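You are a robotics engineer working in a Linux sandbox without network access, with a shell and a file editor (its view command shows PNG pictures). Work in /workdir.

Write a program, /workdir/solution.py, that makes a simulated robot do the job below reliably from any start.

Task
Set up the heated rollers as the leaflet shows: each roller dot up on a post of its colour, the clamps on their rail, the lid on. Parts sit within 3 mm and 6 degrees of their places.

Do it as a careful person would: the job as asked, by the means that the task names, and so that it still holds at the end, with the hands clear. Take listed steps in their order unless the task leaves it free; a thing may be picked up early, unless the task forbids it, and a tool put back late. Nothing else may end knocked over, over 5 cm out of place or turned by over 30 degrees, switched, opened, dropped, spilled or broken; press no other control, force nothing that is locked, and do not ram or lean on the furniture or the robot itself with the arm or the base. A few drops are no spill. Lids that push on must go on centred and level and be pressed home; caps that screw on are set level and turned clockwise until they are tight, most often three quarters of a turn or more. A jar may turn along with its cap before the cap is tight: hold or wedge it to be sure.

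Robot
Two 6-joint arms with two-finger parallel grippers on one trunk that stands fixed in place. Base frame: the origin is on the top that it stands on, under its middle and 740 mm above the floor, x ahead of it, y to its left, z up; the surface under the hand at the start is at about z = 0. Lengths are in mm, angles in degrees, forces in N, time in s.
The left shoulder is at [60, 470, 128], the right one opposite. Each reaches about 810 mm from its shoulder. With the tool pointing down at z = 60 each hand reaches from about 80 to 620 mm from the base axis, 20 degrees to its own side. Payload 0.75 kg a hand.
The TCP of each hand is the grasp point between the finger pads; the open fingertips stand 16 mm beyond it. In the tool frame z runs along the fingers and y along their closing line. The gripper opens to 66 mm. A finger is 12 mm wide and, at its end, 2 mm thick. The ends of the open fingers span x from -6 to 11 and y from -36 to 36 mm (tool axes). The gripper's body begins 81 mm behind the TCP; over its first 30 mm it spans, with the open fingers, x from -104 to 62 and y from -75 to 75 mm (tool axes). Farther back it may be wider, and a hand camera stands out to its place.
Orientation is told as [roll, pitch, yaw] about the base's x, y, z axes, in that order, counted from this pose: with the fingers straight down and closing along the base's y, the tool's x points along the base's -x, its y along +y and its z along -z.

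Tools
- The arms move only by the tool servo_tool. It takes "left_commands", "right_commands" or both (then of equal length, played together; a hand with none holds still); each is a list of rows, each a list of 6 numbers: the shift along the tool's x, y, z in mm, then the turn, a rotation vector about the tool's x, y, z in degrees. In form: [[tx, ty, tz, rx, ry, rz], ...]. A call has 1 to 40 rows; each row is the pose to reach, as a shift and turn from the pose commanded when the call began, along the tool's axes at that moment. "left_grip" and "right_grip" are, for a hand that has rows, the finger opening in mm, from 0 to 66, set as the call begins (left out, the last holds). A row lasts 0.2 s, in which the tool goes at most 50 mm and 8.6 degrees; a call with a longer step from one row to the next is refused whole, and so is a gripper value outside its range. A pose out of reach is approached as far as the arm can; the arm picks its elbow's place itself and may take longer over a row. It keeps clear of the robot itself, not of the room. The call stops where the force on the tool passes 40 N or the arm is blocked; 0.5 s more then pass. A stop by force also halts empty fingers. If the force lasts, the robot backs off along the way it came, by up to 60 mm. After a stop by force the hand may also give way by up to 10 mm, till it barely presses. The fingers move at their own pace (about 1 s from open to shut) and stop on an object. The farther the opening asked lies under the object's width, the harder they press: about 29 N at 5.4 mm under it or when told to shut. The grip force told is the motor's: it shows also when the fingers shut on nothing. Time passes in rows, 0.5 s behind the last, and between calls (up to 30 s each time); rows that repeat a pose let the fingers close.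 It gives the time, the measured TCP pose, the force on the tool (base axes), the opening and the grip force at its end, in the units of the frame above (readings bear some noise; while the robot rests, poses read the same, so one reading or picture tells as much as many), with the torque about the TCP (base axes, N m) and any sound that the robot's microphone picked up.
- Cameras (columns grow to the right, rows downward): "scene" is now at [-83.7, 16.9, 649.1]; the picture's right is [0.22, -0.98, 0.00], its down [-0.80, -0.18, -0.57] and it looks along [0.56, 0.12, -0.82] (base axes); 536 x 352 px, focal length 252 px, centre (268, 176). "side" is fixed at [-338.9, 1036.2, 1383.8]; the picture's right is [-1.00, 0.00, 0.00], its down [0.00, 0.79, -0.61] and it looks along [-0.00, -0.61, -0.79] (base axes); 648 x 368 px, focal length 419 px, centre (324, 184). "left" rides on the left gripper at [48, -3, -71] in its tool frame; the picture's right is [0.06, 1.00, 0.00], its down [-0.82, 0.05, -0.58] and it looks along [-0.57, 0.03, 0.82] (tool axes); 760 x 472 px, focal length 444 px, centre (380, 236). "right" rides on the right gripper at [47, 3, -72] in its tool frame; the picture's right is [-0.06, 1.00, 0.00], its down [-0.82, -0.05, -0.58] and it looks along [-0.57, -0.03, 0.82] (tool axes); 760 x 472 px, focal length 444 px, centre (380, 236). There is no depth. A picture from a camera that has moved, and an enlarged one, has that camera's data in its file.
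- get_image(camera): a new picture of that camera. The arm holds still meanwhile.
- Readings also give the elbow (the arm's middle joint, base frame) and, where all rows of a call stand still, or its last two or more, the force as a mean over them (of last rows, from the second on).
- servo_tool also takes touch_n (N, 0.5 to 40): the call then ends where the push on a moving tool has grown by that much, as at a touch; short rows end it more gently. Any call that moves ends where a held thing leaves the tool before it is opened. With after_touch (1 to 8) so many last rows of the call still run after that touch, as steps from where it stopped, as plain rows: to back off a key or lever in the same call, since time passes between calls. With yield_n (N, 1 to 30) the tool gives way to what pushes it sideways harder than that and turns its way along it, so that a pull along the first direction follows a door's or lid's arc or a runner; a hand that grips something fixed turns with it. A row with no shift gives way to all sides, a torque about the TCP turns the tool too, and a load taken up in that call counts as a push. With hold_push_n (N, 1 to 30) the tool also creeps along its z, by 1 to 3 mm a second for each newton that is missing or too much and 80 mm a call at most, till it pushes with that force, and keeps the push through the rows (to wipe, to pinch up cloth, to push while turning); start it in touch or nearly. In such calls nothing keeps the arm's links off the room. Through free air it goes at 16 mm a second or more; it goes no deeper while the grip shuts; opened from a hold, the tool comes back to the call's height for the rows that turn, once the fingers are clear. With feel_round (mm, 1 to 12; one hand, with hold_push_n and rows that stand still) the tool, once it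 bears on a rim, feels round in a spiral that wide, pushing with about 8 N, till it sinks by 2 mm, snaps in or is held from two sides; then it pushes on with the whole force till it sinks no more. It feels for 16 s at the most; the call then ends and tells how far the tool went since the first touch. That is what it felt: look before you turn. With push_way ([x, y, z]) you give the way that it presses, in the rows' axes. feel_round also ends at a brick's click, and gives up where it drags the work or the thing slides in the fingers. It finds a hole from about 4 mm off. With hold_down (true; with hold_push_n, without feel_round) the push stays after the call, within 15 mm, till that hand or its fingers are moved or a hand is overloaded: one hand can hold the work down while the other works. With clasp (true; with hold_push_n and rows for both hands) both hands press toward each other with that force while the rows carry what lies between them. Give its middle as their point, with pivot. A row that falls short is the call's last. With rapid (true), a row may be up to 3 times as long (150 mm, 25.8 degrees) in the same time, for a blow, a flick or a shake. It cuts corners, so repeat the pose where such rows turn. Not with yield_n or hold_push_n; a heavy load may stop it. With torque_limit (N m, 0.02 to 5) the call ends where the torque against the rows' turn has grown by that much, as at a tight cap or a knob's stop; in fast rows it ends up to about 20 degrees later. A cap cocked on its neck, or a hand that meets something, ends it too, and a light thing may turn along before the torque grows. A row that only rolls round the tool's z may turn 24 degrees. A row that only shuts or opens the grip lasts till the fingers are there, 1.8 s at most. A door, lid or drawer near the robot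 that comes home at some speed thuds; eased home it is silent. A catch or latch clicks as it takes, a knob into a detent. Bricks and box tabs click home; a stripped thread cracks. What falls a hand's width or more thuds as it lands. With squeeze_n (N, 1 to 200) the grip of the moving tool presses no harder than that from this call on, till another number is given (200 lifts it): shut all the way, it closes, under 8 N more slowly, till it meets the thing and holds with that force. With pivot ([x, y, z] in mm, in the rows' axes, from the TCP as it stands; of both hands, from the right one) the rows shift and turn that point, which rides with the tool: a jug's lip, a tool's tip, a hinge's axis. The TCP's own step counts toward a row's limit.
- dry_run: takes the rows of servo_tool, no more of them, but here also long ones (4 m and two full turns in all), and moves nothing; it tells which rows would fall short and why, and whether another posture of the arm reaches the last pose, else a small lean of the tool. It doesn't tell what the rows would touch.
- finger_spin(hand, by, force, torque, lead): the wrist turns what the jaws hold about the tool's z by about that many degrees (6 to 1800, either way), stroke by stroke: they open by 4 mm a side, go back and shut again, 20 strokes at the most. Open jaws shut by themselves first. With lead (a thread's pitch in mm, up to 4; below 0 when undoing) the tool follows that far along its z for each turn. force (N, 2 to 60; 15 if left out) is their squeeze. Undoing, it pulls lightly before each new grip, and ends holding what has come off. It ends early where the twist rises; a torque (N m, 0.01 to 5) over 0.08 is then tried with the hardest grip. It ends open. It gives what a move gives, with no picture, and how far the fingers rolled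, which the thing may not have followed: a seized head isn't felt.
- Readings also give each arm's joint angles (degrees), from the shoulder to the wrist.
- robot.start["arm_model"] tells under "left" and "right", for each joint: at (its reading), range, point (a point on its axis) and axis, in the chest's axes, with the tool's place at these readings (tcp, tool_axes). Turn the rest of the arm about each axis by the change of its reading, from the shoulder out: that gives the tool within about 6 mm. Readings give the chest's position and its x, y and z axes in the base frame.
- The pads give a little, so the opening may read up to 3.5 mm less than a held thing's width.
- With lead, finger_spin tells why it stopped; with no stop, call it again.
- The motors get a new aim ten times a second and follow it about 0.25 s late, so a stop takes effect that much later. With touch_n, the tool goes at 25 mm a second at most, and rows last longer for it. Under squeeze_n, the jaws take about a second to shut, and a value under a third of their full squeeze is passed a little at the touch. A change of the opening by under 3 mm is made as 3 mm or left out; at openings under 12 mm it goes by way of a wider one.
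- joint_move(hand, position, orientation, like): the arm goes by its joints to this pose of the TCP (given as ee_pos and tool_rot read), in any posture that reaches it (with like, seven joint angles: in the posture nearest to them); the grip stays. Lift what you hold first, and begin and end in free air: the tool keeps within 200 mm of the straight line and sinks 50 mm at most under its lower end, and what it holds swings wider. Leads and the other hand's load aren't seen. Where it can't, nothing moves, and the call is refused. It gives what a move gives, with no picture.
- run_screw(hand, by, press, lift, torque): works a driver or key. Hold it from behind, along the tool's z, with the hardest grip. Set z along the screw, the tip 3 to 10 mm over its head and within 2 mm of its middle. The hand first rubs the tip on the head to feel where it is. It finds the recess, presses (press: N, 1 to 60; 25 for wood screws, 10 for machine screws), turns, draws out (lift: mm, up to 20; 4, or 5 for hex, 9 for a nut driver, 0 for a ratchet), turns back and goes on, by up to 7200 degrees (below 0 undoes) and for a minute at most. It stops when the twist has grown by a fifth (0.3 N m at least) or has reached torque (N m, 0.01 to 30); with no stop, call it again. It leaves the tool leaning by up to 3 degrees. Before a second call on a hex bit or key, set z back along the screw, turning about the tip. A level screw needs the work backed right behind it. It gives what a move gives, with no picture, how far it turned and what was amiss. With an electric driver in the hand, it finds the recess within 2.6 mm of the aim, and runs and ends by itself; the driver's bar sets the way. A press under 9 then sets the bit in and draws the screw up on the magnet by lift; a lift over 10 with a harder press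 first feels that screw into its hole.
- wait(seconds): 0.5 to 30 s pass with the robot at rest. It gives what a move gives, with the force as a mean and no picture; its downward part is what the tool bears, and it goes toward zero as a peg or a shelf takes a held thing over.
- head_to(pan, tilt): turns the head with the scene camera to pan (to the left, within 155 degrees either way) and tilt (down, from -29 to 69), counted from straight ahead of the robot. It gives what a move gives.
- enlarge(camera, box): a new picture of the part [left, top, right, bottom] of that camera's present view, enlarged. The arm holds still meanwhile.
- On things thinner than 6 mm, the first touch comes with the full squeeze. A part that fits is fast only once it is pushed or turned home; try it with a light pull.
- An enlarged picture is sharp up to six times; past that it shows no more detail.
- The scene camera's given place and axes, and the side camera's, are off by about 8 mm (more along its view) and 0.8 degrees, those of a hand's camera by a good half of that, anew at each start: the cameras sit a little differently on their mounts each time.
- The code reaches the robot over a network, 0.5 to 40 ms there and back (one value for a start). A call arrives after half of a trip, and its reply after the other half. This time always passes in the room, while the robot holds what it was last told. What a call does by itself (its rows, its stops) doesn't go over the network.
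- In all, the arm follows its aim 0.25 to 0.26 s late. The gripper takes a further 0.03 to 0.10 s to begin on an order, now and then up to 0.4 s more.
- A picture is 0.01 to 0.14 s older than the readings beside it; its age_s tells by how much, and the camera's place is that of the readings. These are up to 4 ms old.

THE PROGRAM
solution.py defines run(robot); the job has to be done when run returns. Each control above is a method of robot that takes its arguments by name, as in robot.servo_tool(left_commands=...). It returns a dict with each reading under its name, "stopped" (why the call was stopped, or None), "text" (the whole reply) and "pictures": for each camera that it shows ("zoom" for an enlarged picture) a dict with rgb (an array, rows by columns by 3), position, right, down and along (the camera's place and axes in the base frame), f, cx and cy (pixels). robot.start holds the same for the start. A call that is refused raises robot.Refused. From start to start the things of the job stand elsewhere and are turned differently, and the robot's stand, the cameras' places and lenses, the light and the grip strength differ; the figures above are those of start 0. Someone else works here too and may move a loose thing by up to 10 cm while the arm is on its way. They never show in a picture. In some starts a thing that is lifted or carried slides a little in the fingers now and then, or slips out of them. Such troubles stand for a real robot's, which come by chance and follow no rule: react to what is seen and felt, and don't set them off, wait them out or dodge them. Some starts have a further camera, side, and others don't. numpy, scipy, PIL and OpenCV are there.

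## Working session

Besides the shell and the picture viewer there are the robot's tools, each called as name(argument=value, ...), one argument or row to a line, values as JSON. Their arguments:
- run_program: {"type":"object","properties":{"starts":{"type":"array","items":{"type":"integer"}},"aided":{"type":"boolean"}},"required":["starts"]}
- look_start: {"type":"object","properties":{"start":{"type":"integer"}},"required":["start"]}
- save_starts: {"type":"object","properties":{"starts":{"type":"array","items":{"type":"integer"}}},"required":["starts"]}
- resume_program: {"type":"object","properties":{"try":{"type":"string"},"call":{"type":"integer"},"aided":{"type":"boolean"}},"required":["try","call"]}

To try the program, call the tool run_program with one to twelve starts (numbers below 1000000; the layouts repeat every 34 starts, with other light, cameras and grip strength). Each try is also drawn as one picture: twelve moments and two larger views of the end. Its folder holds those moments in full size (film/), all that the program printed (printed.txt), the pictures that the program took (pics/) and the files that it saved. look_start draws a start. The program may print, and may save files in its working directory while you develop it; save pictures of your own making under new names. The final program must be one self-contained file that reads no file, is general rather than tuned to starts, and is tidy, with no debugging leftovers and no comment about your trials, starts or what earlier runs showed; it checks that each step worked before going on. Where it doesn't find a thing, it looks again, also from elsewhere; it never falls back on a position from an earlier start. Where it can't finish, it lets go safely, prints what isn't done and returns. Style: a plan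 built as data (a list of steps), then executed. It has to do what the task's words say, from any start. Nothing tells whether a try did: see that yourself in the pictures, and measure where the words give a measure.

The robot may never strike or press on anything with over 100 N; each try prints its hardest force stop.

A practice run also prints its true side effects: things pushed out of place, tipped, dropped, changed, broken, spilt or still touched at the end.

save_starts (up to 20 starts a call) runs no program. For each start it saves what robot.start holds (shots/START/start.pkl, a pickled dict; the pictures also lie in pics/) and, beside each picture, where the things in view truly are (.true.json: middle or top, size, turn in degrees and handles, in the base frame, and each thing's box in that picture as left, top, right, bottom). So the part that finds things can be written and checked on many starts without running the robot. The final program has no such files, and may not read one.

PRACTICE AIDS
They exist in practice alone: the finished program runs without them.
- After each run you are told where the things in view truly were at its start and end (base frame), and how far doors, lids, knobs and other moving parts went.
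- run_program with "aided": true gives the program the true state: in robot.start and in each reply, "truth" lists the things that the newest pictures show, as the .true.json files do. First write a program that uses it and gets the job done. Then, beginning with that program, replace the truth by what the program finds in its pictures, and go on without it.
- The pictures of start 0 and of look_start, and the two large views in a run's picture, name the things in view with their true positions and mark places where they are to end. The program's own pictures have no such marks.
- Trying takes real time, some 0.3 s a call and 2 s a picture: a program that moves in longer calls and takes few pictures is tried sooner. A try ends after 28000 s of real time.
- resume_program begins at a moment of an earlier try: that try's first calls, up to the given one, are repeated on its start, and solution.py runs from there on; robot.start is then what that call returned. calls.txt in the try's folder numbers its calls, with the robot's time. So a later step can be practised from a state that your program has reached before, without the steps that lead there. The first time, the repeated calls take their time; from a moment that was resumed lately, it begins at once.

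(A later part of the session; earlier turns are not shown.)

```bash
cd /workdir; cat build.sh; ls src; wc -l src/*; ls runs | tail -5
```

```text
#!/bin/bash
cd /workdir; cat src/[0-9]*.py > dev/sol.py; cat dev/sol.py "$@" > solution.py
00_head.py
10_vision.py
20_model.py
30_arm.py
40_world.py
50_plan.py
60_job.py
  185 src/00_head.py
  368 src/10_vision.py
  149 src/20_model.py
  163 src/30_arm.py
  310 src/40_world.py
  331 src/50_plan.py
  433 src/60_job.py
 1939 total
039_start59
039_start60
039_start61
039_start62
039_start63
```

```bash
cd /workdir; ./build.sh; sed -n 1,520p solution.py
```

```text
"""Set up the heated rollers: purple, pink and teal rollers on their posts, the clamps on the rail, the lid on.

The scene camera finds the things.  The hand cameras calibrate the soft arms on the coloured rings and red
dots, and measure each part against its place just before it goes in.  Lengths are in mm; poses are 4 x 4
matrices in the base frame.
"""
import itertools
from dataclasses import dataclass, replace
from functools import partial

import cv2
import numpy as np
from scipy.spatial.transform import Rotation

DEG = np.pi / 180
UP = np.array([0., 0., 1.])


class Trouble(Exception):
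    """A step didn't work; a new look and another try may help."""


# ---------------------------------------------------------------- geometry

def about(axis, angle):
    """The rotation about a coordinate axis; like the helpers below, it takes whole arrays too."""
    R = np.zeros(np.shape(angle) + (3, 3))
    i, j = (axis + 1) % 3, (axis + 2) % 3
    R[..., axis, axis] = 1
    R[..., i, i] = R[..., j, j] = np.cos(angle)
    R[..., j, i], R[..., i, j] = np.sin(angle), -np.sin(angle)
    return R


rx, ry, rz = (partial(about, axis) for axis in range(3))


def turn(vector):
    return cv2.Rodrigues(np.array(vector, float))[0]


def turn_of(T):
    return Rotation.from_matrix(T[..., :3, :3]).as_rotvec()


def pose(position=(0, 0, 0), R=np.eye(3)):
    T = np.zeros(np.broadcast_shapes(np.shape(position)[:-1], R.shape[:-2]) + (4, 4))
    T[..., :3, :3], T[..., :3, 3], T[..., 3, 3] = R, position, 1
    return T


def flat(x, y, yaw, z=0.):
    return pose((x, y, z), rz(yaw))


def inv(T):
    back = np.swapaxes(T[..., :3, :3], -1, -2)
    return pose(-(back @ T[..., :3, 3:])[..., 0], back)


def apply(T, points):
    points = np.asarray(points, float)
    if points.ndim == 1:
        return T[..., :3, :3] @ points + T[..., :3, 3]
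    return points @ np.swapaxes(T[..., :3, :3], -1, -2) + T[..., None, :3, 3]


def nudge(T, by):
    """T shifted by by[:3] and turned about its own origin by by[3:] degrees, in the outer frame's axes."""
    return pose(T[:3, 3] + by[:3], turn(np.asarray(by[3:]) * DEG) @ T[:3, :3])


def shifted(T, by):
    return pose(T[..., :3, 3] + by, T[..., :3, :3])


def between(A, B, part):
    """The pose that part of the way from A to B."""
    return nudge(A, part * np.r_[B[:3, 3] - A[:3, 3], turn_of(B @ inv(A)) / DEG])


def heading(vector):
    return np.arctan2(vector[..., 1], vector[..., 0])


def wrap(angle, period=2 * np.pi):
    return (angle + period / 2) % period - period / 2


def unit(v):
    return v / np.maximum(np.linalg.norm(v, axis=-1, keepdims=True), 1e-9)


def angle_between(a, b):
    return np.arccos(np.clip((unit(a) * unit(b)).sum(-1), -1, 1)) / DEG


def circle(radius, z=0., count=32):
    a = np.arange(count) * 2 * np.pi / count
    return np.c_[radius * np.cos(a), radius * np.sin(a), np.full(count, z)]


def corners(xs, ys, zs):
    return np.array(list(itertools.product(xs, ys, zs)), float)


def column(T, radius, low, high):
    """A cylinder along the z of T as a solid, which is a box with round corners: (middle, half size, radius)."""
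    return T @ pose((low + high) / 2 * UP), (radius, radius, (high - low) / 2), radius


# ---------------------------------------------------------------- the things

ROLLER_RADIUS = {'purple': 16.5, 'pink': 13.5, 'teal': 10.5}
ROLLER_HEIGHT = 62.
DOT_RADIUS, HALO_RADIUS = 2.95, 4.8
RING_RADIUS = {'purple': 12.5, 'pink': 10.6, 'teal': 8.5}
POST_RADIUS = {'purple': 9., 'pink': 7., 'teal': 5.}
HEATER_HALF = (143., 74.)
LEDGE_Z, DECK_Z, RAIL_Z, POST_Z = 40., 48.2, 66., 94.
FLOOR_Z = 2.  # between the table and the tray's floor
TRAY_RIM_Z = 10.
CLAMP_HEIGHT, ARCH_HEIGHT, ARCH_RADIUS = 37.8, 26.9, 14.75
LID_HALF, LID_HEIGHT = (143., 73.), 77.
BAR_HALF, BAR_Z = (40., 6.8, 6.), 99.

# Places on the heater: the kind of part and its x, y in the heater's frame.
POSTS = ([('purple', -106 + 53. * i, 43.9) for i in range(4)]
         + [('pink', -106 + 53. * i, 1.9) for i in range(4)]
         + [('teal', -110.05 + 41.75 * i, -38.) for i in range(5)])
BAYS = [('clamp', 109., -46.5 + 31 * i) for i in range(4)]
PLACES = POSTS + BAYS + [('lid', 0., 0.)]


def roller_shape(radius):
    """The slim body between its two rims; the dot stands a little proud of the upper one."""
    return [np.r_[circle(radius - less, low, 48), circle(radius - less, high, 48)]
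            for less, low, high in ((0.05, 0., 3.), (0.62, 3., 58.3), (0.05, 58.3, ROLLER_HEIGHT - 0.7))]


def clamp_shape():
    """The arch in straight pieces, open along y, and the fin on top."""
    a = np.linspace(0, np.pi, 9)
    outer, inner = [np.r_[[[r, 0]], np.c_[r * np.cos(a), ARCH_HEIGHT - ARCH_RADIUS + r * np.sin(a)], [[-r, 0]]]
                    for r in (ARCH_RADIUS, ARCH_RADIUS - 1.8)]
    pieces = [np.array([(x, y, z) for x, z in np.r_[outer[i:i + 2], inner[i:i + 2]] for y in (-12.85, 12.85)])
              for i in range(len(outer) - 1)]
    return pieces + [corners((-1.5, 1.5), (-9.9, 9.9), (ARCH_HEIGHT - 1, CLAMP_HEIGHT))]


def finger_shape(opening, side):
    """Points on the edges of one tapering finger, in the tool frame."""
    levels = np.array([16.5, 11, 6, 1, -5, -10, -15, -20, -26, -43, -60])
    far, near, thick = (np.interp(-levels, (-16.5, 26, 60), size)
                        for size in ((-1.7, -9, -28), (8.1, 19, 28), (3.2, 17, 28)))
    return np.concatenate([np.c_[x, side * (opening / 2 + y), levels] for x in (far, near) for y in (0 * thick, thick)])


def lid_shape():
    return [corners(*[(-half, half) for half in LID_HALF], (0, LID_HEIGHT)),
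            corners(*[(-half, half) for half in BAR_HALF]) + BAR_Z * UP]


SHAPES = {'clamp': clamp_shape(), 'lid': lid_shape(), **{kind: roller_shape(r) for kind, r in ROLLER_RADIUS.items()}}
MIDDLES = {kind: np.concatenate(shape)[:, 2].max() / 2 * UP for kind, shape in SHAPES.items()}
END_OVER_END = pose(ROLLER_HEIGHT * UP, ry(np.pi))


def grounded(kind, R):
    """The pose of a thing that is turned by R and touches a level top, its middle over the origin."""
    T = pose(-R @ MIDDLES[kind], R)
    return shifted(T, -apply(T, np.concatenate(SHAPES[kind]))[:, 2].min() * UP)


def rests(kind):
    """The ways in which a thing can rest on a level top; the first is upright."""
    if kind == 'lid':
        turns = [np.eye(3)]
    elif kind == 'clamp':
        turns = [np.eye(3), rx(90 * DEG), ry(122 * DEG)]
    else:
        turns = [np.eye(3), ry(90 * DEG), ry(180 * DEG)]
    return [grounded(kind, R) for R in turns]


# ---------------------------------------------------------------- pictures

# Colours as (log red/green, log blue/green) in a picture that is balanced on the table's wood.
WOOD = np.array([1.13, 1., 0.8])
TINTS = {'purple': (0.26, 0.48), 'pink': (0.45, 0.15), 'teal': (-0.75, -0.03), 'red': (1., 0.),
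         'clamp': (0.2, -1.1)}
LEAST_COVER = 0.4  # the share of a thing that has to show its colour; glare may take it from a roller's whole top


def chroma(rgb):
    light = np.log(rgb + 4)
    return light[..., 0] - light[..., 1], light[..., 2] - light[..., 1]


def share(rgb, colour):
    """How much each pixel looks like that colour, from 0 to 1."""
    u, v = chroma(rgb)
    if colour == 'lid':
        return np.clip((u + v + 0.02) / 0.1, 0, 1) * np.clip((u - 0.07) / 0.06, 0, 1) * (rgb.max(-1) > 35)
    tu, tv = TINTS[colour]
    size = np.hypot(tu, tv)
    along, across = (u * tu + v * tv) / size, np.abs(u * tv - v * tu) / size
    return (np.clip((along / size - 0.35) / 0.35, 0, 1) * np.clip((0.14 + 0.3 * along - across) / 0.08, 0, 1)
            * (rgb.max(-1) > 22))


def camera_pose(picture):
    """The pose that the robot gives for a picture's camera."""
    left, _, right = np.linalg.svd(np.c_[picture['right'], picture['down'], picture['along']])
    return pose(picture['position'], left @ right)


class View:
    """A colour-balanced picture with the pose of its camera."""

    def __init__(self, picture, camera, gain=1.):
        self.rgb = np.maximum(picture['rgb'] * gain, 0).astype(np.float32)
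        self.camera = camera
        self.f, self.centre = picture['f'], np.array([picture['cx'], picture['cy']])
        self.size = np.array(self.rgb.shape[1::-1])

    def project(self, points, camera=None):
        camera = self.camera if camera is None else camera
        local = (np.asarray(points, float) - camera[:3, 3]) @ camera[:3, :3]
        return self.f * local[..., :2] / np.maximum(local[..., 2:], 1) + self.centre

    def rays(self, pixels):
        local = (np.asarray(pixels, float) - self.centre) / self.f
        return np.concatenate([local, np.ones_like(local[..., :1])], -1) @ self.camera[:3, :3].T

    def on_level(self, pixels, z):
        rays = self.rays(pixels)
        return self.camera[:3, 3] + rays * (z - self.camera[2, 3]) / np.minimum(rays[..., 2:], -1e-3)

    def scale(self, point):
        """Pixels per mm at that point."""
        return self.f / max((point - self.camera[:3, 3]) @ self.camera[:3, 2], 1)

    def shows(self, pixels, margin=0):
        return ((pixels > margin) & (pixels < self.size - margin)).all(-1)

    def sample(self, pixels):
        """The colours at a two-dimensional array of pixels; black outside the picture."""
        at = np.clip(pixels - 0.5, -9, 9999).astype(np.float32)
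        return cv2.remap(self.rgb, at[..., 0], at[..., 1], cv2.INTER_LINEAR)

    def crop(self, point, half, size=None):
        """The view of what lies within half of a point, scaled to that many pixels across if a size is given."""
        span = max(8, int(2 * half * self.scale(point)))
        corner = np.round(self.project(point) - span / 2)
        rgb = cv2.warpAffine(self.rgb, np.c_[np.eye(2), -corner], (span, span))
        zoom = min(size or span, span) / span
        cx, cy = (self.centre - corner) * zoom
        rgb = cv2.resize(rgb, (round(span * zoom),) * 2, interpolation=cv2.INTER_AREA)
        return View(dict(rgb=rgb, f=self.f * zoom, cx=cx, cy=cy), self.camera)

    def black_out(self, zone):
        """Make the robot's dark parts within a zone pure black, like all that lies outside the picture."""
        smooth = cv2.GaussianBlur(self.rgb, (0, 0), 1)
        dark = zone & (smooth.max(-1) < 60) & (sum(share(smooth, colour) for colour in TINTS) < 0.8)
        self.rgb[cv2.dilate(dark.astype(np.uint8), np.ones((3, 3), np.uint8)) > 0] = 0

    def mask(self, colour):
        return (share(cv2.GaussianBlur(self.rgb, (0, 0), 0.8), colour) > 0.5).astype(np.uint8)

    def silhouette(self, shape, T, grow=0):
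        out = np.zeros(self.rgb.shape[:2], np.uint8)
        for piece in shape:
            at = np.clip(self.project(apply(T, piece)) - 0.5, -4000, 4000)
            cv2.fillConvexPoly(out, cv2.convexHull(np.round(at * 8).astype(np.int32)), 1, shift=3)
        return cv2.dilate(out, np.ones((2 * grow + 1,) * 2, np.uint8)) if grow else out


def white_balance(picture):
    """The gains that give the table's wood, the yellowest of the large surfaces, its usual colour and brightness."""
    view = View(picture, camera_pose(picture))
    rgb = cv2.resize(view.rgb, None, fx=0.2, fy=0.2, interpolation=cv2.INTER_AREA)
    x, y, _ = view.on_level(np.indices(rgb.shape[:2])[::-1].T * 5 + 2.5, 0).T
    rgb = rgb[(rgb.sum(-1) > 0.45 * np.percentile(rgb.sum(-1), 90)) & (0 < x) & (x < 640) & (np.abs(y) < 600)]
    u, v = chroma(rgb)
    bands = np.abs(u / 2 - v - np.arange(0.6, 0, -0.01)[:, None]) < 0.04
    first = np.argmax(bands.sum(1) > bands.sum(1).max() / 8)
    return WOOD * 125 / np.median(rgb[bands[first:first + 5].any(0)], 0)


def scene_picture(robot, area, zoom=4):
    """The scene camera's picture, scaled up, with enlargements pasted in where it shows these points."""
    whole = robot.get_image(camera='scene')['pictures']['scene']
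    view = View(whole, camera_pose(whole))
    rgb = cv2.resize(view.rgb, None, fx=zoom, fy=zoom, interpolation=cv2.INTER_CUBIC)
    tile, pixels = view.size // zoom, view.project(area)
    counts = np.minimum(np.ceil(np.ptp(pixels, axis=0) / tile - 0.15), zoom).astype(int)
    first = np.clip((pixels.min(0) + pixels.max(0) - counts * tile) // 2, 0, view.size - counts * tile).astype(int)
    for index in np.ndindex(*counts):
        (left, top), (right, bottom) = first + index * tile, first + index * tile + tile
        box = [int(edge) for edge in (left, top, right, bottom)]
        part = robot.enlarge(camera='scene', box=box)['pictures']['zoom']['rgb']
        patch = rgb[top * zoom:bottom * zoom, left * zoom:right * zoom]
        patch[:] = cv2.resize(part, patch.shape[1::-1]) * patch.mean((0, 1)) / part.mean((0, 1))
    return dict(whole, rgb=rgb, **{key: whole[key] * zoom for key in ('f', 'cx', 'cy')})


def find_edges(view, pixels, normals, colour, reach):
    """How far along each normal the colour ends, in pixels; NaN where it doesn't, or where a finger hides it."""
    steps = np.arange(-reach - 3, reach + 3.1, 0.5)
    spots = pixels[:, None] + steps[None, :, None] * normals[:, None]
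    profile = view.sample(spots)
    inside = share(profile, colour)
    drop = (inside[:, :-10] + inside[:, 2:-8] - inside[:, 8:-2] - inside[:, 10:]) / 2
    first = (drop - 0.25 * np.abs(steps[5:-5]) / reach).argmax(1)
    rows = np.arange(len(pixels))
    good = drop[rows, first] > 0.5
    first = first + 1
    for _ in range(3):
        window = profile[rows[:, None], first[:, None] + np.arange(9)]
        contrast = window[:, 0] - window[:, 8]
        mix = ((window[:, 1:8] - window[:, 8:]) * contrast[:, None]).sum(-1) / ((contrast ** 2).sum(-1)[:, None] + 1)
        found = steps[first] + (np.clip(mix, -0.2, 1.2).sum(1) + 0.5) / 2
        first = np.clip(np.round((found - steps[0]) * 2).astype(int) - 4, 0, len(steps) - 9)
    good &= view.shows(pixels + found[:, None] * normals, 3) & (np.linalg.norm(contrast, axis=1) > 12)
    past = view.sample(pixels[:, None] + (found[:, None, None] + np.arange(1, 5)[:, None]) * normals[:, None])
    return np.where(good & (past.max(-1).min(1) > 3), found, np.nan)


def rim(view, points):
    """The pixels of a closed convex curve, with their outward normals."""
    pixels = view.project(points)
    along = unit(np.roll(pixels, -1, 0) - np.roll(pixels, 1, 0))
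    normals = np.c_[along[:, 1], -along[:, 0]]
    return pixels, normals * np.sign((normals * (pixels - pixels.mean(0))).sum())


def outline(view, shape, T, spacing=4.):
    """Points of a shape of convex pieces that lie on its outline, with their outward normals in the picture."""
    points, normals, hulls = [], [], []
    for piece in shape:
        pixels = np.clip(view.project(apply(T, piece)), -9999, 9999)
        order = cv2.convexHull(pixels.astype(np.float32), returnPoints=False).ravel()
        hull, solid = pixels[order], piece[order]
        edges = np.roll(hull, -1, 0) - hull
        outward = unit(np.c_[edges[:, 1], -edges[:, 0]])
        outward *= np.sign((outward * (hull - hull.mean(0))).sum())
        run = np.r_[0, np.cumsum(np.linalg.norm(edges, axis=1))]
        at = np.arange(spacing / 2, run[-1], max(spacing, run[-1] / 400))
        k = np.searchsorted(run, at) - 1
        part = ((at - run[k]) / (run[k + 1] - run[k]))[:, None]
        points.append(solid[k] + part * (np.roll(solid, -1, 0)[k] - solid[k]))
        normals.append(outward[k])
        hulls.append((outward, (outward * hull).sum(1)))
    points, normals = np.concatenate(points), np.concatenate(normals)
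    pixels = view.project(apply(T, points))
    keep = view.shows(pixels, 3)
    for outward, limit in hulls if len(hulls) > 1 else ():
        for beyond in (0.3, 1, 4):
            keep &= ((pixels + beyond * normals) @ outward.T > limit).any(1)
    return points[keep], normals[keep]


@dataclass
class Mark:
    """A ring round a post or the dot on a roller, seen at that pixel."""
    ring: bool
    colour: str
    pixel: np.ndarray
    radius: float = 0.


def find_dots(view):
    """The red dots that show whole in their white halo, with the colour of the roller round them."""
    smooth = cv2.GaussianBlur(view.rgb, (0, 0), 0.7)
    green = np.log(smooth[..., 1] + 5)
    red = np.log(smooth[..., 0] + 5) - green
    kernel = np.ones((45, 45), np.uint8)
    blobs = ((cv2.morphologyEx(green, cv2.MORPH_BLACKHAT, kernel) > 0.4) & (red > 0.4)
             & (smooth[..., 0] > 1.45 * smooth[..., 2]))
    count, labels, stats, _ = cv2.connectedComponentsWithStats(blobs.astype(np.uint8), connectivity=4)
    around = circle(1, count=24)[:, :2]
    marks = []
    for i in range(1, count):
        x, y, w, h, area = stats[i]
        if not 6 <= area < 1800 or area < 0.45 * w * h or not view.shows(np.array([[x, y], [x + w, y + h]]), 4).all():
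            continue
        box = np.s_[y - 2:y + h + 2, x - 2:x + w + 2]
        near = cv2.dilate((labels[box] == i).astype(np.uint8), np.ones((3, 3), np.uint8)) > 0
        patch = smooth[box][..., 1]
        dark, light = np.percentile(patch[near], [5, 97])
        ink = np.clip((light - patch) / (light - dark + 1) * 1.5 - 0.25, 0, 1) * near
        moments = cv2.moments(ink.astype(np.float32))
        pixel = np.array([moments['m10'], moments['m01']]) / moments['m00'] + [x - 1.5, y - 1.5]
        spread, axes = np.linalg.eigh(np.array([[moments['mu20'], moments['mu11']],
                                                [moments['mu11'], moments['mu02']]]) / moments['m00'])
        if spread[0] < 0.08 * spread[1]:
            continue
        radii = np.sqrt(spread / np.sqrt(spread.prod()) * moments['m00'] / np.pi)
        halo, face = view.sample(pixel + np.array([1.42, 2.55])[:, None, None] * ((around * radii) @ axes.T))
        pale = halo[:, 1]
        if pale.min() < max(0.6 * np.median(pale), 1.25 * dark) or np.median(chroma(halo)[0]) > 0.33:
            continue
        votes = {colour: share(face, colour).mean() for colour in ROLLER_RADIUS}
        marks.append(Mark(False, max(votes, key=votes.get) if max(votes.values()) > 0.4 else '', pixel, radii[1]))
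    return marks


def ring_centre(view, colour, centre):
    """The pixel of the middle of the ring that lies near that point, or None if too little of it shows."""
    scale = view.scale(centre)
    pixels, normals = rim(view, centre + circle(RING_RADIUS[colour], count=40))
    middle = view.project(centre)
    model = np.c_[normals, ((pixels - middle) * normals).sum(1)]
    fit = np.zeros(3)
    for reach in (max(3, round(2.5 * scale)), 2):
        seen = model @ fit + find_edges(view, pixels + (model @ fit)[:, None] * normals, normals, colour, reach)
        good = ~np.isnan(seen)
        if good.sum() < 15:
            return None
        rows, seen, weight = model[good], seen[good], np.ones(good.sum())
        for _ in range(6):
            weighted = rows.T * weight
            fit = np.linalg.solve(weighted @ rows + np.diag([1e-3, 1e-3, 150]), weighted @ seen)
            weight = 1 / (1 + ((rows @ fit - seen) / 0.4) ** 2)
    if (weight > 0.4).sum() < 15 or abs(fit[2]) > 0.15:
        return None
    return middle + fit[:2]


def find_rings(view, around, half):
    """The rings within a square of the deck's level, found in a picture of that level from above."""
    steps = np.arange(-half, half + 0.5)
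    grid = np.stack([*np.meshgrid(around[0] + steps, around[1] + steps), np.full((len(steps),) * 2, DECK_Z)], -1)
    above = view.sample(view.project(grid))
    coloured = np.clip(np.hypot(*chroma(above)) / 0.2 - 1, 0, 1).astype(np.float32)
    distance = np.hypot(*np.mgrid[-17:18, -17:18])
    marks = []
    for colour, radius in RING_RADIUS.items():
        band = (distance > radius - 3.5) & (distance <= radius)
        core, deck = distance < radius - 4.5, (distance > radius + 1.5) & (distance < radius + 4.5)
        score = (cv2.filter2D(share(above, colour).astype(np.float32), -1, band / band.sum() - deck / deck.sum())
                 - cv2.filter2D(coloured, -1, core / core.sum()))
        for row, column in np.argwhere((score > 0.2) & (score >= cv2.dilate(score, np.ones((21, 21), np.uint8)))):
            pixel = ring_centre(view, colour, grid[row, column])
            if pixel is not None and all(np.linalg.norm(pixel - m.pixel) > 4 for m in marks):
                marks.append(Mark(True, colour, pixel))
    return marks


def shape_edges(view, kind, T, reach):
    """Points of a thing's model at T, each with the pixel of the edge that is seen for it and the edge's normal."""
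    points, normals = outline(view, SHAPES[kind], T)
    curves = [(points, normals, kind, reach)]
    top = apply(T, ROLLER_HEIGHT * UP)
    if kind in ROLLER_RADIUS and angle_between(T[:3, 2], view.camera[:3, 3] - top) < 72 and view.scale(top) > 2:
        for radius, colour, sign in ((DOT_RADIUS, 'red', 1), (HALO_RADIUS, kind, -1)):
            curve = circle(radius, ROLLER_HEIGHT, 60)
            curves.append((curve, sign * rim(view, apply(T, curve))[1], colour, min(reach, view.scale(top))))
    found = []
    for points, normals, colour, span in curves:
        if len(points):
            pixels = view.project(apply(T, points))
            along = find_edges(view, pixels, normals, colour, round(span))
            found.append(np.c_[points, pixels + along[:, None] * normals, normals][~np.isnan(along)])
    return np.concatenate(found) if found else np.zeros((0, 7))


def fit_shape(view, kind, T, frame, sigma, reaches):
    """The pose near T at which a thing's edges match the picture, and how many edge points agree with it.

    sigma tells how far the pose may leave T: along the frame's axes in mm, about them in degrees.
    reaches tells how far, in pixels, edges are sought in each round.
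    A seventh unknown takes up how much all edges seem to lie outward or inward.
    """
    x, agree, local = np.zeros(7), 0, inv(frame) @ T

    def placed(x):
        return frame @ nudge(np.eye(4), x[:6] * sigma) @ local

    for reach in reaches:
        points, pixels, normals = np.split(shape_edges(view, kind, placed(x), reach), (3, 5), axis=1)
        if len(points) < 12:
            return T, 0

        def misses(x):
            return 0.25 * x[6] + ((view.project(apply(placed(x), points)) - pixels) * normals).sum(1)

        tolerance = max(0.7, reach / 5)
        for _ in range(6):
            miss = misses(x)
            slope = np.stack([(misses(x + 0.01 * step) - miss) / 0.01 for step in np.eye(7)], 1)
            weighted = slope.T / (tolerance ** 2 + miss ** 2) / 2
            x = x - np.linalg.solve(weighted @ slope + np.eye(7), weighted @ miss + x)
        agree = int((np.abs(misses(x)) < 1.5).sum())
    return placed(x), agree


def stands_at(view, mark, top):
    """Whether a dot lies on the top of a roller that stands with its top at that height."""
    centre = view.on_level(mark.pixel, top)
    face = circle(ROLLER_RADIUS[mark.colour] - 2.5)
    wall = face[face @ (view.camera[:3, 3] - centre) > 0] - 16 * UP
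    return (0.65 < mark.radius / view.scale(centre) / DOT_RADIUS < 1.4
            and all(share(view.sample(view.project(centre + points)[None]), mark.colour).mean() > 0.6
                    for points in (face, wall)))


def evidence(view, kind, point, others):
    """A small view round a point, and in it 1 where a kind's colour shows, -1 where not, 0 where it may be hidden.

    others are the shapes and poses of things that may hide it.
    """
    crop = view.crop(point, 0.85 * np.linalg.norm(np.ptp(np.concatenate(SHAPES[kind]), axis=0)), 100)
    hidden = crop.rgb.max(-1) < 4
    for shape, T in others:
        hidden |= crop.silhouette(shape, T, 1) > 0
    return crop, np.where(hidden, 0, 2. * crop.mask(kind) - 1).astype(np.float32)
```

```bash
cd /workdir; sed -n 520,560p solution.py; cat src/20_model.py src/30_arm.py
```

```text
def cover(view, kind, T, others=()):
    """How much of what could be seen of a thing at T has its colour; 1 if nothing of it could."""
    crop, score = evidence(view, kind, apply(T, MIDDLES[kind]), others)
    inside = score[crop.silhouette(SHAPES[kind], T) > 0]
    return ((inside > 0).sum() + 12) / ((inside != 0).sum() + 12)


def recognise(view, kind, point, floor, others):
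    """The resting pose near a point in which a thing covers its colour best, and how well, up to 1."""
    crop, score = evidence(view, kind, point, others)
    score, pixel = np.pad(score, 22), crop.project(point)
    best, best_fit = None, -np.inf
    for rest in rests(kind):
        height = floor + apply(rest, MIDDLES[kind])[2]
        middle = crop.on_level(pixel, height)
        for yaw in np.arange(0, 360, 4 if kind == 'lid' else 12) * DEG:
            T = flat(*middle[:2], yaw, floor) @ rest
            covered = crop.silhouette(SHAPES[kind], T).astype(np.float32)
            _, fit, _, at = cv2.minMaxLoc(cv2.matchTemplate(score, covered, cv2.TM_CCORR))
            if fit > best_fit + 0.5:
                best_fit = fit
                best = shifted(T, crop.on_level(pixel + at - 22, height) - middle), fit / max(covered.sum(), 1)
    return best


def gapes(view, joint):
    """Whether a pale or dark strip shows along a good part of the joint of the heater's pink body and the lid."""
    def dip(values):
        return np.minimum(np.maximum.accumulate(values, 1), np.maximum.accumulate(values[:, ::-1], 1)[:, ::-1]) - values

    rgb = cv2.blur(view.sample(view.project(joint[:, None] + np.arange(-5, 14, 0.5)[:, None] * UP)), (3, 1))
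    widths = ((dip(np.add(*chroma(rgb))) > 0.12) | (dip(np.log(rgb.sum(-1) + 12)) > 0.7)).sum(1) / 2
    return ((widths > 1.5) & (rgb.max(-1).min(1) > 3)).mean() > 0.25
# ---------------------------------------------------------------- the arms' geometry and its errors

UPPER_ARM, ELBOW_OFFSET, FOREARM, HAND = 300., 60., 300., 199.8
TOOL_AT_ZERO = np.array([[0., 0, 1], [0, 1, 0], [-1, 0, 0]])
TOOL_DOWN = np.diag([-1., 1., -1.])

# What is unknown about an arm: joint offsets, flex under its weight, the seat of its base, the camera's mount.
# ---------------------------------------------------------------- the arms' geometry and its errors

UPPER_ARM, ELBOW_OFFSET, FOREARM, HAND = 300., 60., 300., 199.8
TOOL_AT_ZERO = np.array([[0., 0, 1], [0, 1, 0], [-1, 0, 0]])
TOOL_DOWN = np.diag([-1., 1., -1.])

# What is unknown about an arm: joint offsets, flex under its weight, the seat of its base, the camera's mount.
ARM_SIGMA = np.r_[1, 1, 1.5, 2.5, 2.5, 2.5, 0.1, 0.1, 3, 3, 2, 0.3, 0.3, 0.3, 5, 5, 6, 0.6, 0.6, 0.6]
JITTER_SIGMA = (0.45, 0.45, 0.45, 0.12, 0.12, 0.22)
SCENE_SIGMA = (8, 8, 10, 0.9, 0.9, 0.9)
PIXEL_SIGMA = 0.4


def tool_pose(position, yaw, lean=0.):
    """The tool pointing down with its camera looking toward yaw, its fingers leaning that way by lean."""
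    return pose(position, rz(yaw) @ ry(-lean) @ TOOL_DOWN)


def weight_torques(q):
    """Roughly the arm's weight about each joint, in N m."""
    _, lift, fold, roll, pitch, _ = np.moveaxis(q, -1, 0)
    slope = lift + fold - np.pi / 2
    elbow = 3.5 * np.cos(slope) + 0.66 * (np.cos(slope) * np.cos(pitch) - np.sin(slope) * np.sin(pitch) * np.cos(roll))
    torques = np.zeros(np.shape(q))
    torques[..., 1], torques[..., 2] = elbow + 5.7 * np.sin(lift + 0.2), elbow
    return torques


class Chain:
    """One arm's kinematics, as drawn and with its errors."""

    def __init__(self, shoulder):
        self.shoulder = np.array(shoulder, float)

    def forward(self, q):
        waist, lift, fold, roll, pitch, spin = np.moveaxis(q, -1, 0)
        elbow = self.shoulder + rz(waist) @ ry(lift) @ [ELBOW_OFFSET, 0, UPPER_ARM]
        forearm = rz(waist) @ ry(lift + fold - np.pi / 2)
        R = forearm @ rx(roll) @ ry(pitch) @ rx(spin) @ TOOL_AT_ZERO
        return pose(elbow + FOREARM * forearm[..., 0] + HAND * R[..., 2], R)

    def inverse(self, T):
        """The joint angles with the elbow up; the arm is stretched out if T is beyond its reach."""
        w = T[..., :3, 3] - HAND * T[..., :3, 2] - self.shoulder
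        upper, bend = np.hypot(UPPER_ARM, ELBOW_OFFSET), np.arctan2(ELBOW_OFFSET, UPPER_ARM)
        span = np.clip(np.linalg.norm(w, axis=-1), 20., upper + FOREARM - 1e-3)
        waist = heading(w)
        lift = (angle_between(w, UP) * DEG - bend
                - np.arccos((upper ** 2 + span ** 2 - FOREARM ** 2) / (2 * upper * span)))
        fold = np.pi + bend - np.arccos((upper ** 2 + FOREARM ** 2 - span ** 2) / (2 * upper * FOREARM))
        N = ry(np.pi / 2 - lift - fold) @ rz(-waist) @ T[..., :3, :3] @ TOOL_AT_ZERO.T
        return np.stack([waist, lift, fold, np.arctan2(N[..., 1, 0], -N[..., 2, 0]),
                         np.arccos(np.clip(N[..., 0, 0], -1, 1)), np.arctan2(N[..., 0, 1], N[..., 0, 2])], -1)

    @staticmethod
    def offsets(q, errors):
        return (errors[:6] + np.r_[0, errors[6:8], 0, 0, 0] * (weight_torques(q) - [0, 6, 3.5, 0, 0, 0])) * DEG

    def seat(self, errors):
        return nudge(pose(self.shoulder), errors[8:14]) @ pose(-self.shoulder)

    def true_pose(self, q, errors):
        """Where the tool truly is when the joints read q."""
        return self.seat(errors) @ self.forward(q + self.offsets(q, errors))

    def reading_for(self, T, errors):
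        """What the joints read when the tool truly is at T."""
        q = self.inverse(inv(self.seat(errors)) @ T)
        return q - self.offsets(q - self.offsets(q, errors), errors)


class Belief:
    """A joint Gaussian over named vectors, corrected by an iterated Kalman step that discounts outliers."""

    def __init__(self):
        self.mean, self.cov, self.slots = np.zeros(0), np.zeros((0, 0)), {}

    def __getitem__(self, name):
        return self.mean[self.slots[name]]

    def __contains__(self, name):
        return name in self.slots

    def drop(self, name):
        keep = np.delete(np.arange(len(self.mean)), self.slots.pop(name, []))
        self.mean, self.cov = self.mean[keep], self.cov[np.ix_(keep, keep)]
        self.slots = {other: np.searchsorted(keep, slot) for other, slot in self.slots.items()}

    def put(self, name, mean, sigma):
        self.drop(name)
        self.slots[name] = len(self.mean) + np.arange(len(mean))
        self.mean, self.cov = np.r_[self.mean, mean], np.pad(self.cov, (0, len(mean)))
        self.loosen(name, sigma)

    def loosen(self, name, sigma):
        self.cov[self.slots[name], self.slots[name]] += np.square(sigma)

    def correct(self, names, misses, limit):
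        """Take in sightings, unless their median miss stays over the limit; tell whether they were taken in.

        misses gives, from a dict of the named values, one row in sigmas for each sighting.
        """
        slots = np.concatenate([self.slots[name] for name in names])
        cuts = np.cumsum([len(self.slots[name]) for name in names])[:-1]

        def at(x):
            return misses(dict(zip(names, np.split(x, cuts))))

        prior, mean = self.mean[slots], self.mean
        for step in range(8):
            x = mean[slots]
            miss = at(x)
            if step in (0, 1, 2, 4):
                slope = np.stack([(at(x + 1e-3 * e) - miss).ravel() / 1e-3 for e in np.eye(len(x))], 1)
            noise = np.repeat(1 + (step > 1) * (miss ** 2).sum(1) / 6, miss.shape[1])
            cross = self.cov[:, slots] @ slope.T
            gain = np.linalg.solve(slope @ cross[slots] + np.diag(noise), cross.T).T
            mean = self.mean - gain @ (miss.ravel() + slope @ (prior - x))
        if np.median(np.linalg.norm(at(mean[slots]), axis=1)) > limit:
            return False
        cov = self.cov - gain @ cross.T
        self.mean, self.cov = mean, (cov + cov.T) / 2
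        return True


def match_points(seen, known, alike, gate, tolerance):
    """Pairs (seen, known) of plane points that agree after one small shift and turn.

    Points are complex numbers; seen[i, j] is mark i on the level of known point j.
    """
    apart = np.where(alike, np.abs(seen - known), np.inf)
    best, best_score = [], 0
    for i, j in np.argwhere(apart < gate):
        moved = known + seen[i, j] - known[j]
        for slack in (2, 1.4, 1):
            gap = np.where(alike, np.abs(seen - moved), np.inf)
            rows = np.flatnonzero(gap.min(1) < slack * tolerance)
            columns = gap[rows].argmin(1)
            if len(rows) >= 3:
                a, b = known[columns], seen[rows, columns]
                spin = np.vdot(a - a.mean(), b - b.mean()) / (np.vdot(a - a.mean(), a - a.mean()) + 1e-9)
                if abs(spin - 1) < 0.2:
                    moved = b.mean() + spin * (known - a.mean())
        score = (1 - (gap[rows, columns] / tolerance) ** 2 / 2).sum() - apart[i, j] / gate
        if score > best_score:
            best, best_score = list(zip(rows, columns)), score
    return best


# ---------------------------------------------------------------- moving an arm

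PLAY = np.array([0.27, 0.28, 0.3, 0.05, 0.12, 0.23]) * DEG  # how far each joint trails its command unloaded,
PLAY_PER_NM = 0.045 * DEG                                   # how that grows with the weight it bears,
SAG_PER_NM = 0.155 * DEG                                    # and how far it yields to that weight
ROW_SHIFT, ROW_TURN = 36., 6.5
CALIBRATION_VIEWS = 5


def play(q):
    return PLAY + PLAY_PER_NM * np.abs(weight_torques(q))


def rows_for(step):
    """How many rows a step of the tool takes at full pace."""
    return np.maximum(np.linalg.norm(step[..., :3, 3], axis=-1) / ROW_SHIFT,
                      np.linalg.norm(turn_of(step), axis=-1) / DEG / ROW_TURN)


class Arm:
    """One arm.  Poses are true ones, as far as the belief knows the arm's errors; q are the joints' readings."""

    def __init__(self, robot, name, belief):
        self.robot, self.name, self.belief = robot, name, belief
        self.side = 1 if name == 'left' else -1
        model = robot.start['arm_model'][name]
        self.chain = Chain(np.add(robot.start['chest position'], model['point'][1]))
        self.limits = np.delete(model['range'], 2, axis=0) * DEG
        self.keep_out = [column(flat(*self.chain.shoulder[:2], 0), 119, 0, 87)]  # the robot bars its hand from here
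        self.slack, self.held, self.shut = np.zeros(6), None, False
        self.note(robot.start)
        picture = robot.start['pictures'][name]
        self.mount = inv(self.chain.forward(self.q)) @ camera_pose(picture)
        self.lens, self.gain = View(picture, self.mount), white_balance(picture)
        self.forget()

    def forget(self):
        """Know nothing of the arm's errors; views will list the tool's poses from which they are learnt."""
        self.belief.put(self.name, np.zeros(len(ARM_SIGMA)), ARM_SIGMA)
        self.views = []

    def calibrated(self):
        return len(self.views) >= CALIBRATION_VIEWS

    def note(self, reply):
        R = Rotation.from_euler('xyz', reply[f'{self.name}_tool_rot'], degrees=True).as_matrix()
        self.q = self.chain.inverse(pose(reply[f'{self.name}_ee_pos'], R @ TOOL_DOWN))
        self.opening = reply[f'{self.name}_gripper_width']
        self.pressing = reply[f'{self.name}_force'][2] > 12

    def picture(self):
        picture = self.robot.get_image(camera=self.name)['pictures'][self.name]
        self.q = self.chain.inverse(camera_pose(picture) @ inv(self.mount))
        return picture

    def tool(self, q=None):
        return self.chain.true_pose(self.q if q is None else q, self.belief[self.name])

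    def camera(self, errors):
        return self.chain.true_pose(self.q, errors) @ nudge(self.mount, errors[14:])

    def joints(self, T):
        return self.chain.reading_for(T, self.belief[self.name])

    def command(self, q, slack):
        return self.chain.forward(q + slack - SAG_PER_NM * weight_torques(q))

    def servo(self, rows, **options):
        try:
            reply = self.robot.servo_tool(**{f'{self.name}_commands': np.round(rows, 3).tolist()}, **options)
        except self.robot.Refused as refusal:
            raise Trouble(f'a move was refused ({refusal})') from refusal
        self.note(reply)
        if self.held and self.opening < self.held.grasp.least_opening():
            kind, self.held, self.slack = self.held.kind, None, np.zeros(6)
            raise Trouble(f'a {kind} part has slipped out of the fingers')
        if (reply['stopped'] and 'feel_round' not in options) or ('out of reach' in reply['text'] and np.any(rows)):
            self.slack = np.zeros(6)
            raise Trouble(f'the {self.name} arm was stopped ({reply["stopped"] or "out of reach"})')

    def follow(self, path, pace=1., bold=1., free=True):
        """Go along a dense path of joint readings, leading each joint by its play.

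        bold is the share of the play by which a joint is led when it turns round; free tells that the tool
        ends in free air, where no joint trails by more than its play, and one that has come far by just that.
        """
        poses = self.chain.forward(path)
        run = np.r_[0, np.cumsum(rows_for(inv(poses[:-1]) @ poses[1:]) / pace + 1e-9)]
        count = int(run[-1]) + 2
        speed = np.minimum(np.minimum(np.arange(count), np.arange(count)[::-1]) + 1, 2.)
        at = np.cumsum(speed) / speed.sum() * run[-1]
        stops = np.stack([np.interp(at, run, joint) for joint in path.T], 1)

        slack, commands, travelled = self.slack, [self.command(self.q, self.slack)], np.zeros(6)
        for last, stop in zip(np.r_[[self.q], stops], stops):
            step = stop - last
            travelled = np.where(step * travelled < 0, 0, travelled) + step
            way = np.sign(travelled) * (np.abs(travelled) > 0.03 * DEG)
            slack = np.where(way != 0, way * np.maximum(way * slack, bold * play(stop)), slack)
            last, aim = commands[-1], self.command(stop, slack)
            count = int(rows_for(inv(last) @ aim) / 1.2) + 1
            commands += [between(last, aim, part / count) for part in range(1, count + 1)]
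        commands = np.array(commands + commands[-1:])

        while len(commands) > 1:
            rows = inv(commands[0]) @ commands[1:41]
            rows = np.c_[rows[:, :3, 3], turn_of(rows) / DEG]
            rows = rows[np.maximum.accumulate(np.linalg.norm(rows[:, 3:], axis=1)) < 130]
            self.servo(rows)
            commands = commands[len(rows):]
        self.slack = slack + path[-1] - self.q
        if free:
            most = play(self.q)
            self.slack = np.where(np.abs(travelled) > 2 * DEG, np.sign(travelled) * most, self.slack.clip(-most, most))

    def glide(self, *poses, pace=0.5, **options):
        """Take the tool in straight lines through these poses."""
        poses = (self.tool(),) + poses
        path = self.joints(np.array([between(A, B, part) for A, B in zip(poses, poses[1:])
                                     for part in np.linspace(0, 1, 13)[1:]]))
        self.follow(np.r_[[self.q], path], pace, **options)

    def miss(self, T, point=(0, 0, 0)):
        """How far a point that rides on the tool is from where the pose T would have it."""
        return apply(self.tool(), point) - apply(T, point)

    def load_height(self, T):
        """How high the foot of the held part is over the pose T."""
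        return (self.tool() @ inv(self.held.grasp.G) - T)[2, 3]

    def settle(self, T, across, along, point=(0, 0, 0), tries=3):
        """Correct the tool's pose until that point misses by less than across sideways and along in height.

        A hand that bears on something is left as it is.
        """
        for _ in range(tries):
            x, y, z = self.miss(T, point)
            if self.pressing or (np.hypot(x, y) < across and abs(z) < along):
                return
            self.glide(T, pace=0.3, bold=0.75, free=False)

    def lower(self, by):
        """Go straight down from where the tool is, without pulling it sideways."""
        self.glide(shifted(self.tool(), -by * UP), pace=0.3, bold=0.75, free=False)

    def feel(self):
        """Press down lightly and feel round, till what the hand holds has sunk in."""
        self.servo(np.zeros((10, 6)), hold_push_n=6, feel_round=4.5, push_way=(-self.tool()[2, :3]).tolist())
        self.slack = np.zeros(6)

    def relax(self):
        """Bring the command back to where the tool is, so that it stops pushing."""
        step = inv(self.command(self.q, self.slack)) @ self.command(self.q, 0)
        self.slack = np.zeros(6)
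        self.servo(np.outer((0.5, 1, 1), np.r_[step[:3, 3], turn_of(step) / DEG]))

    def grip(self, opening):
        self.shut = opening == 0
        self.servo(np.zeros((1, 6)), **{f'{self.name}_grip': float(min(opening, 66))})

    def open(self, opening):
        if self.shut or abs(self.opening - opening) > 3:
            self.grip(opening)
```

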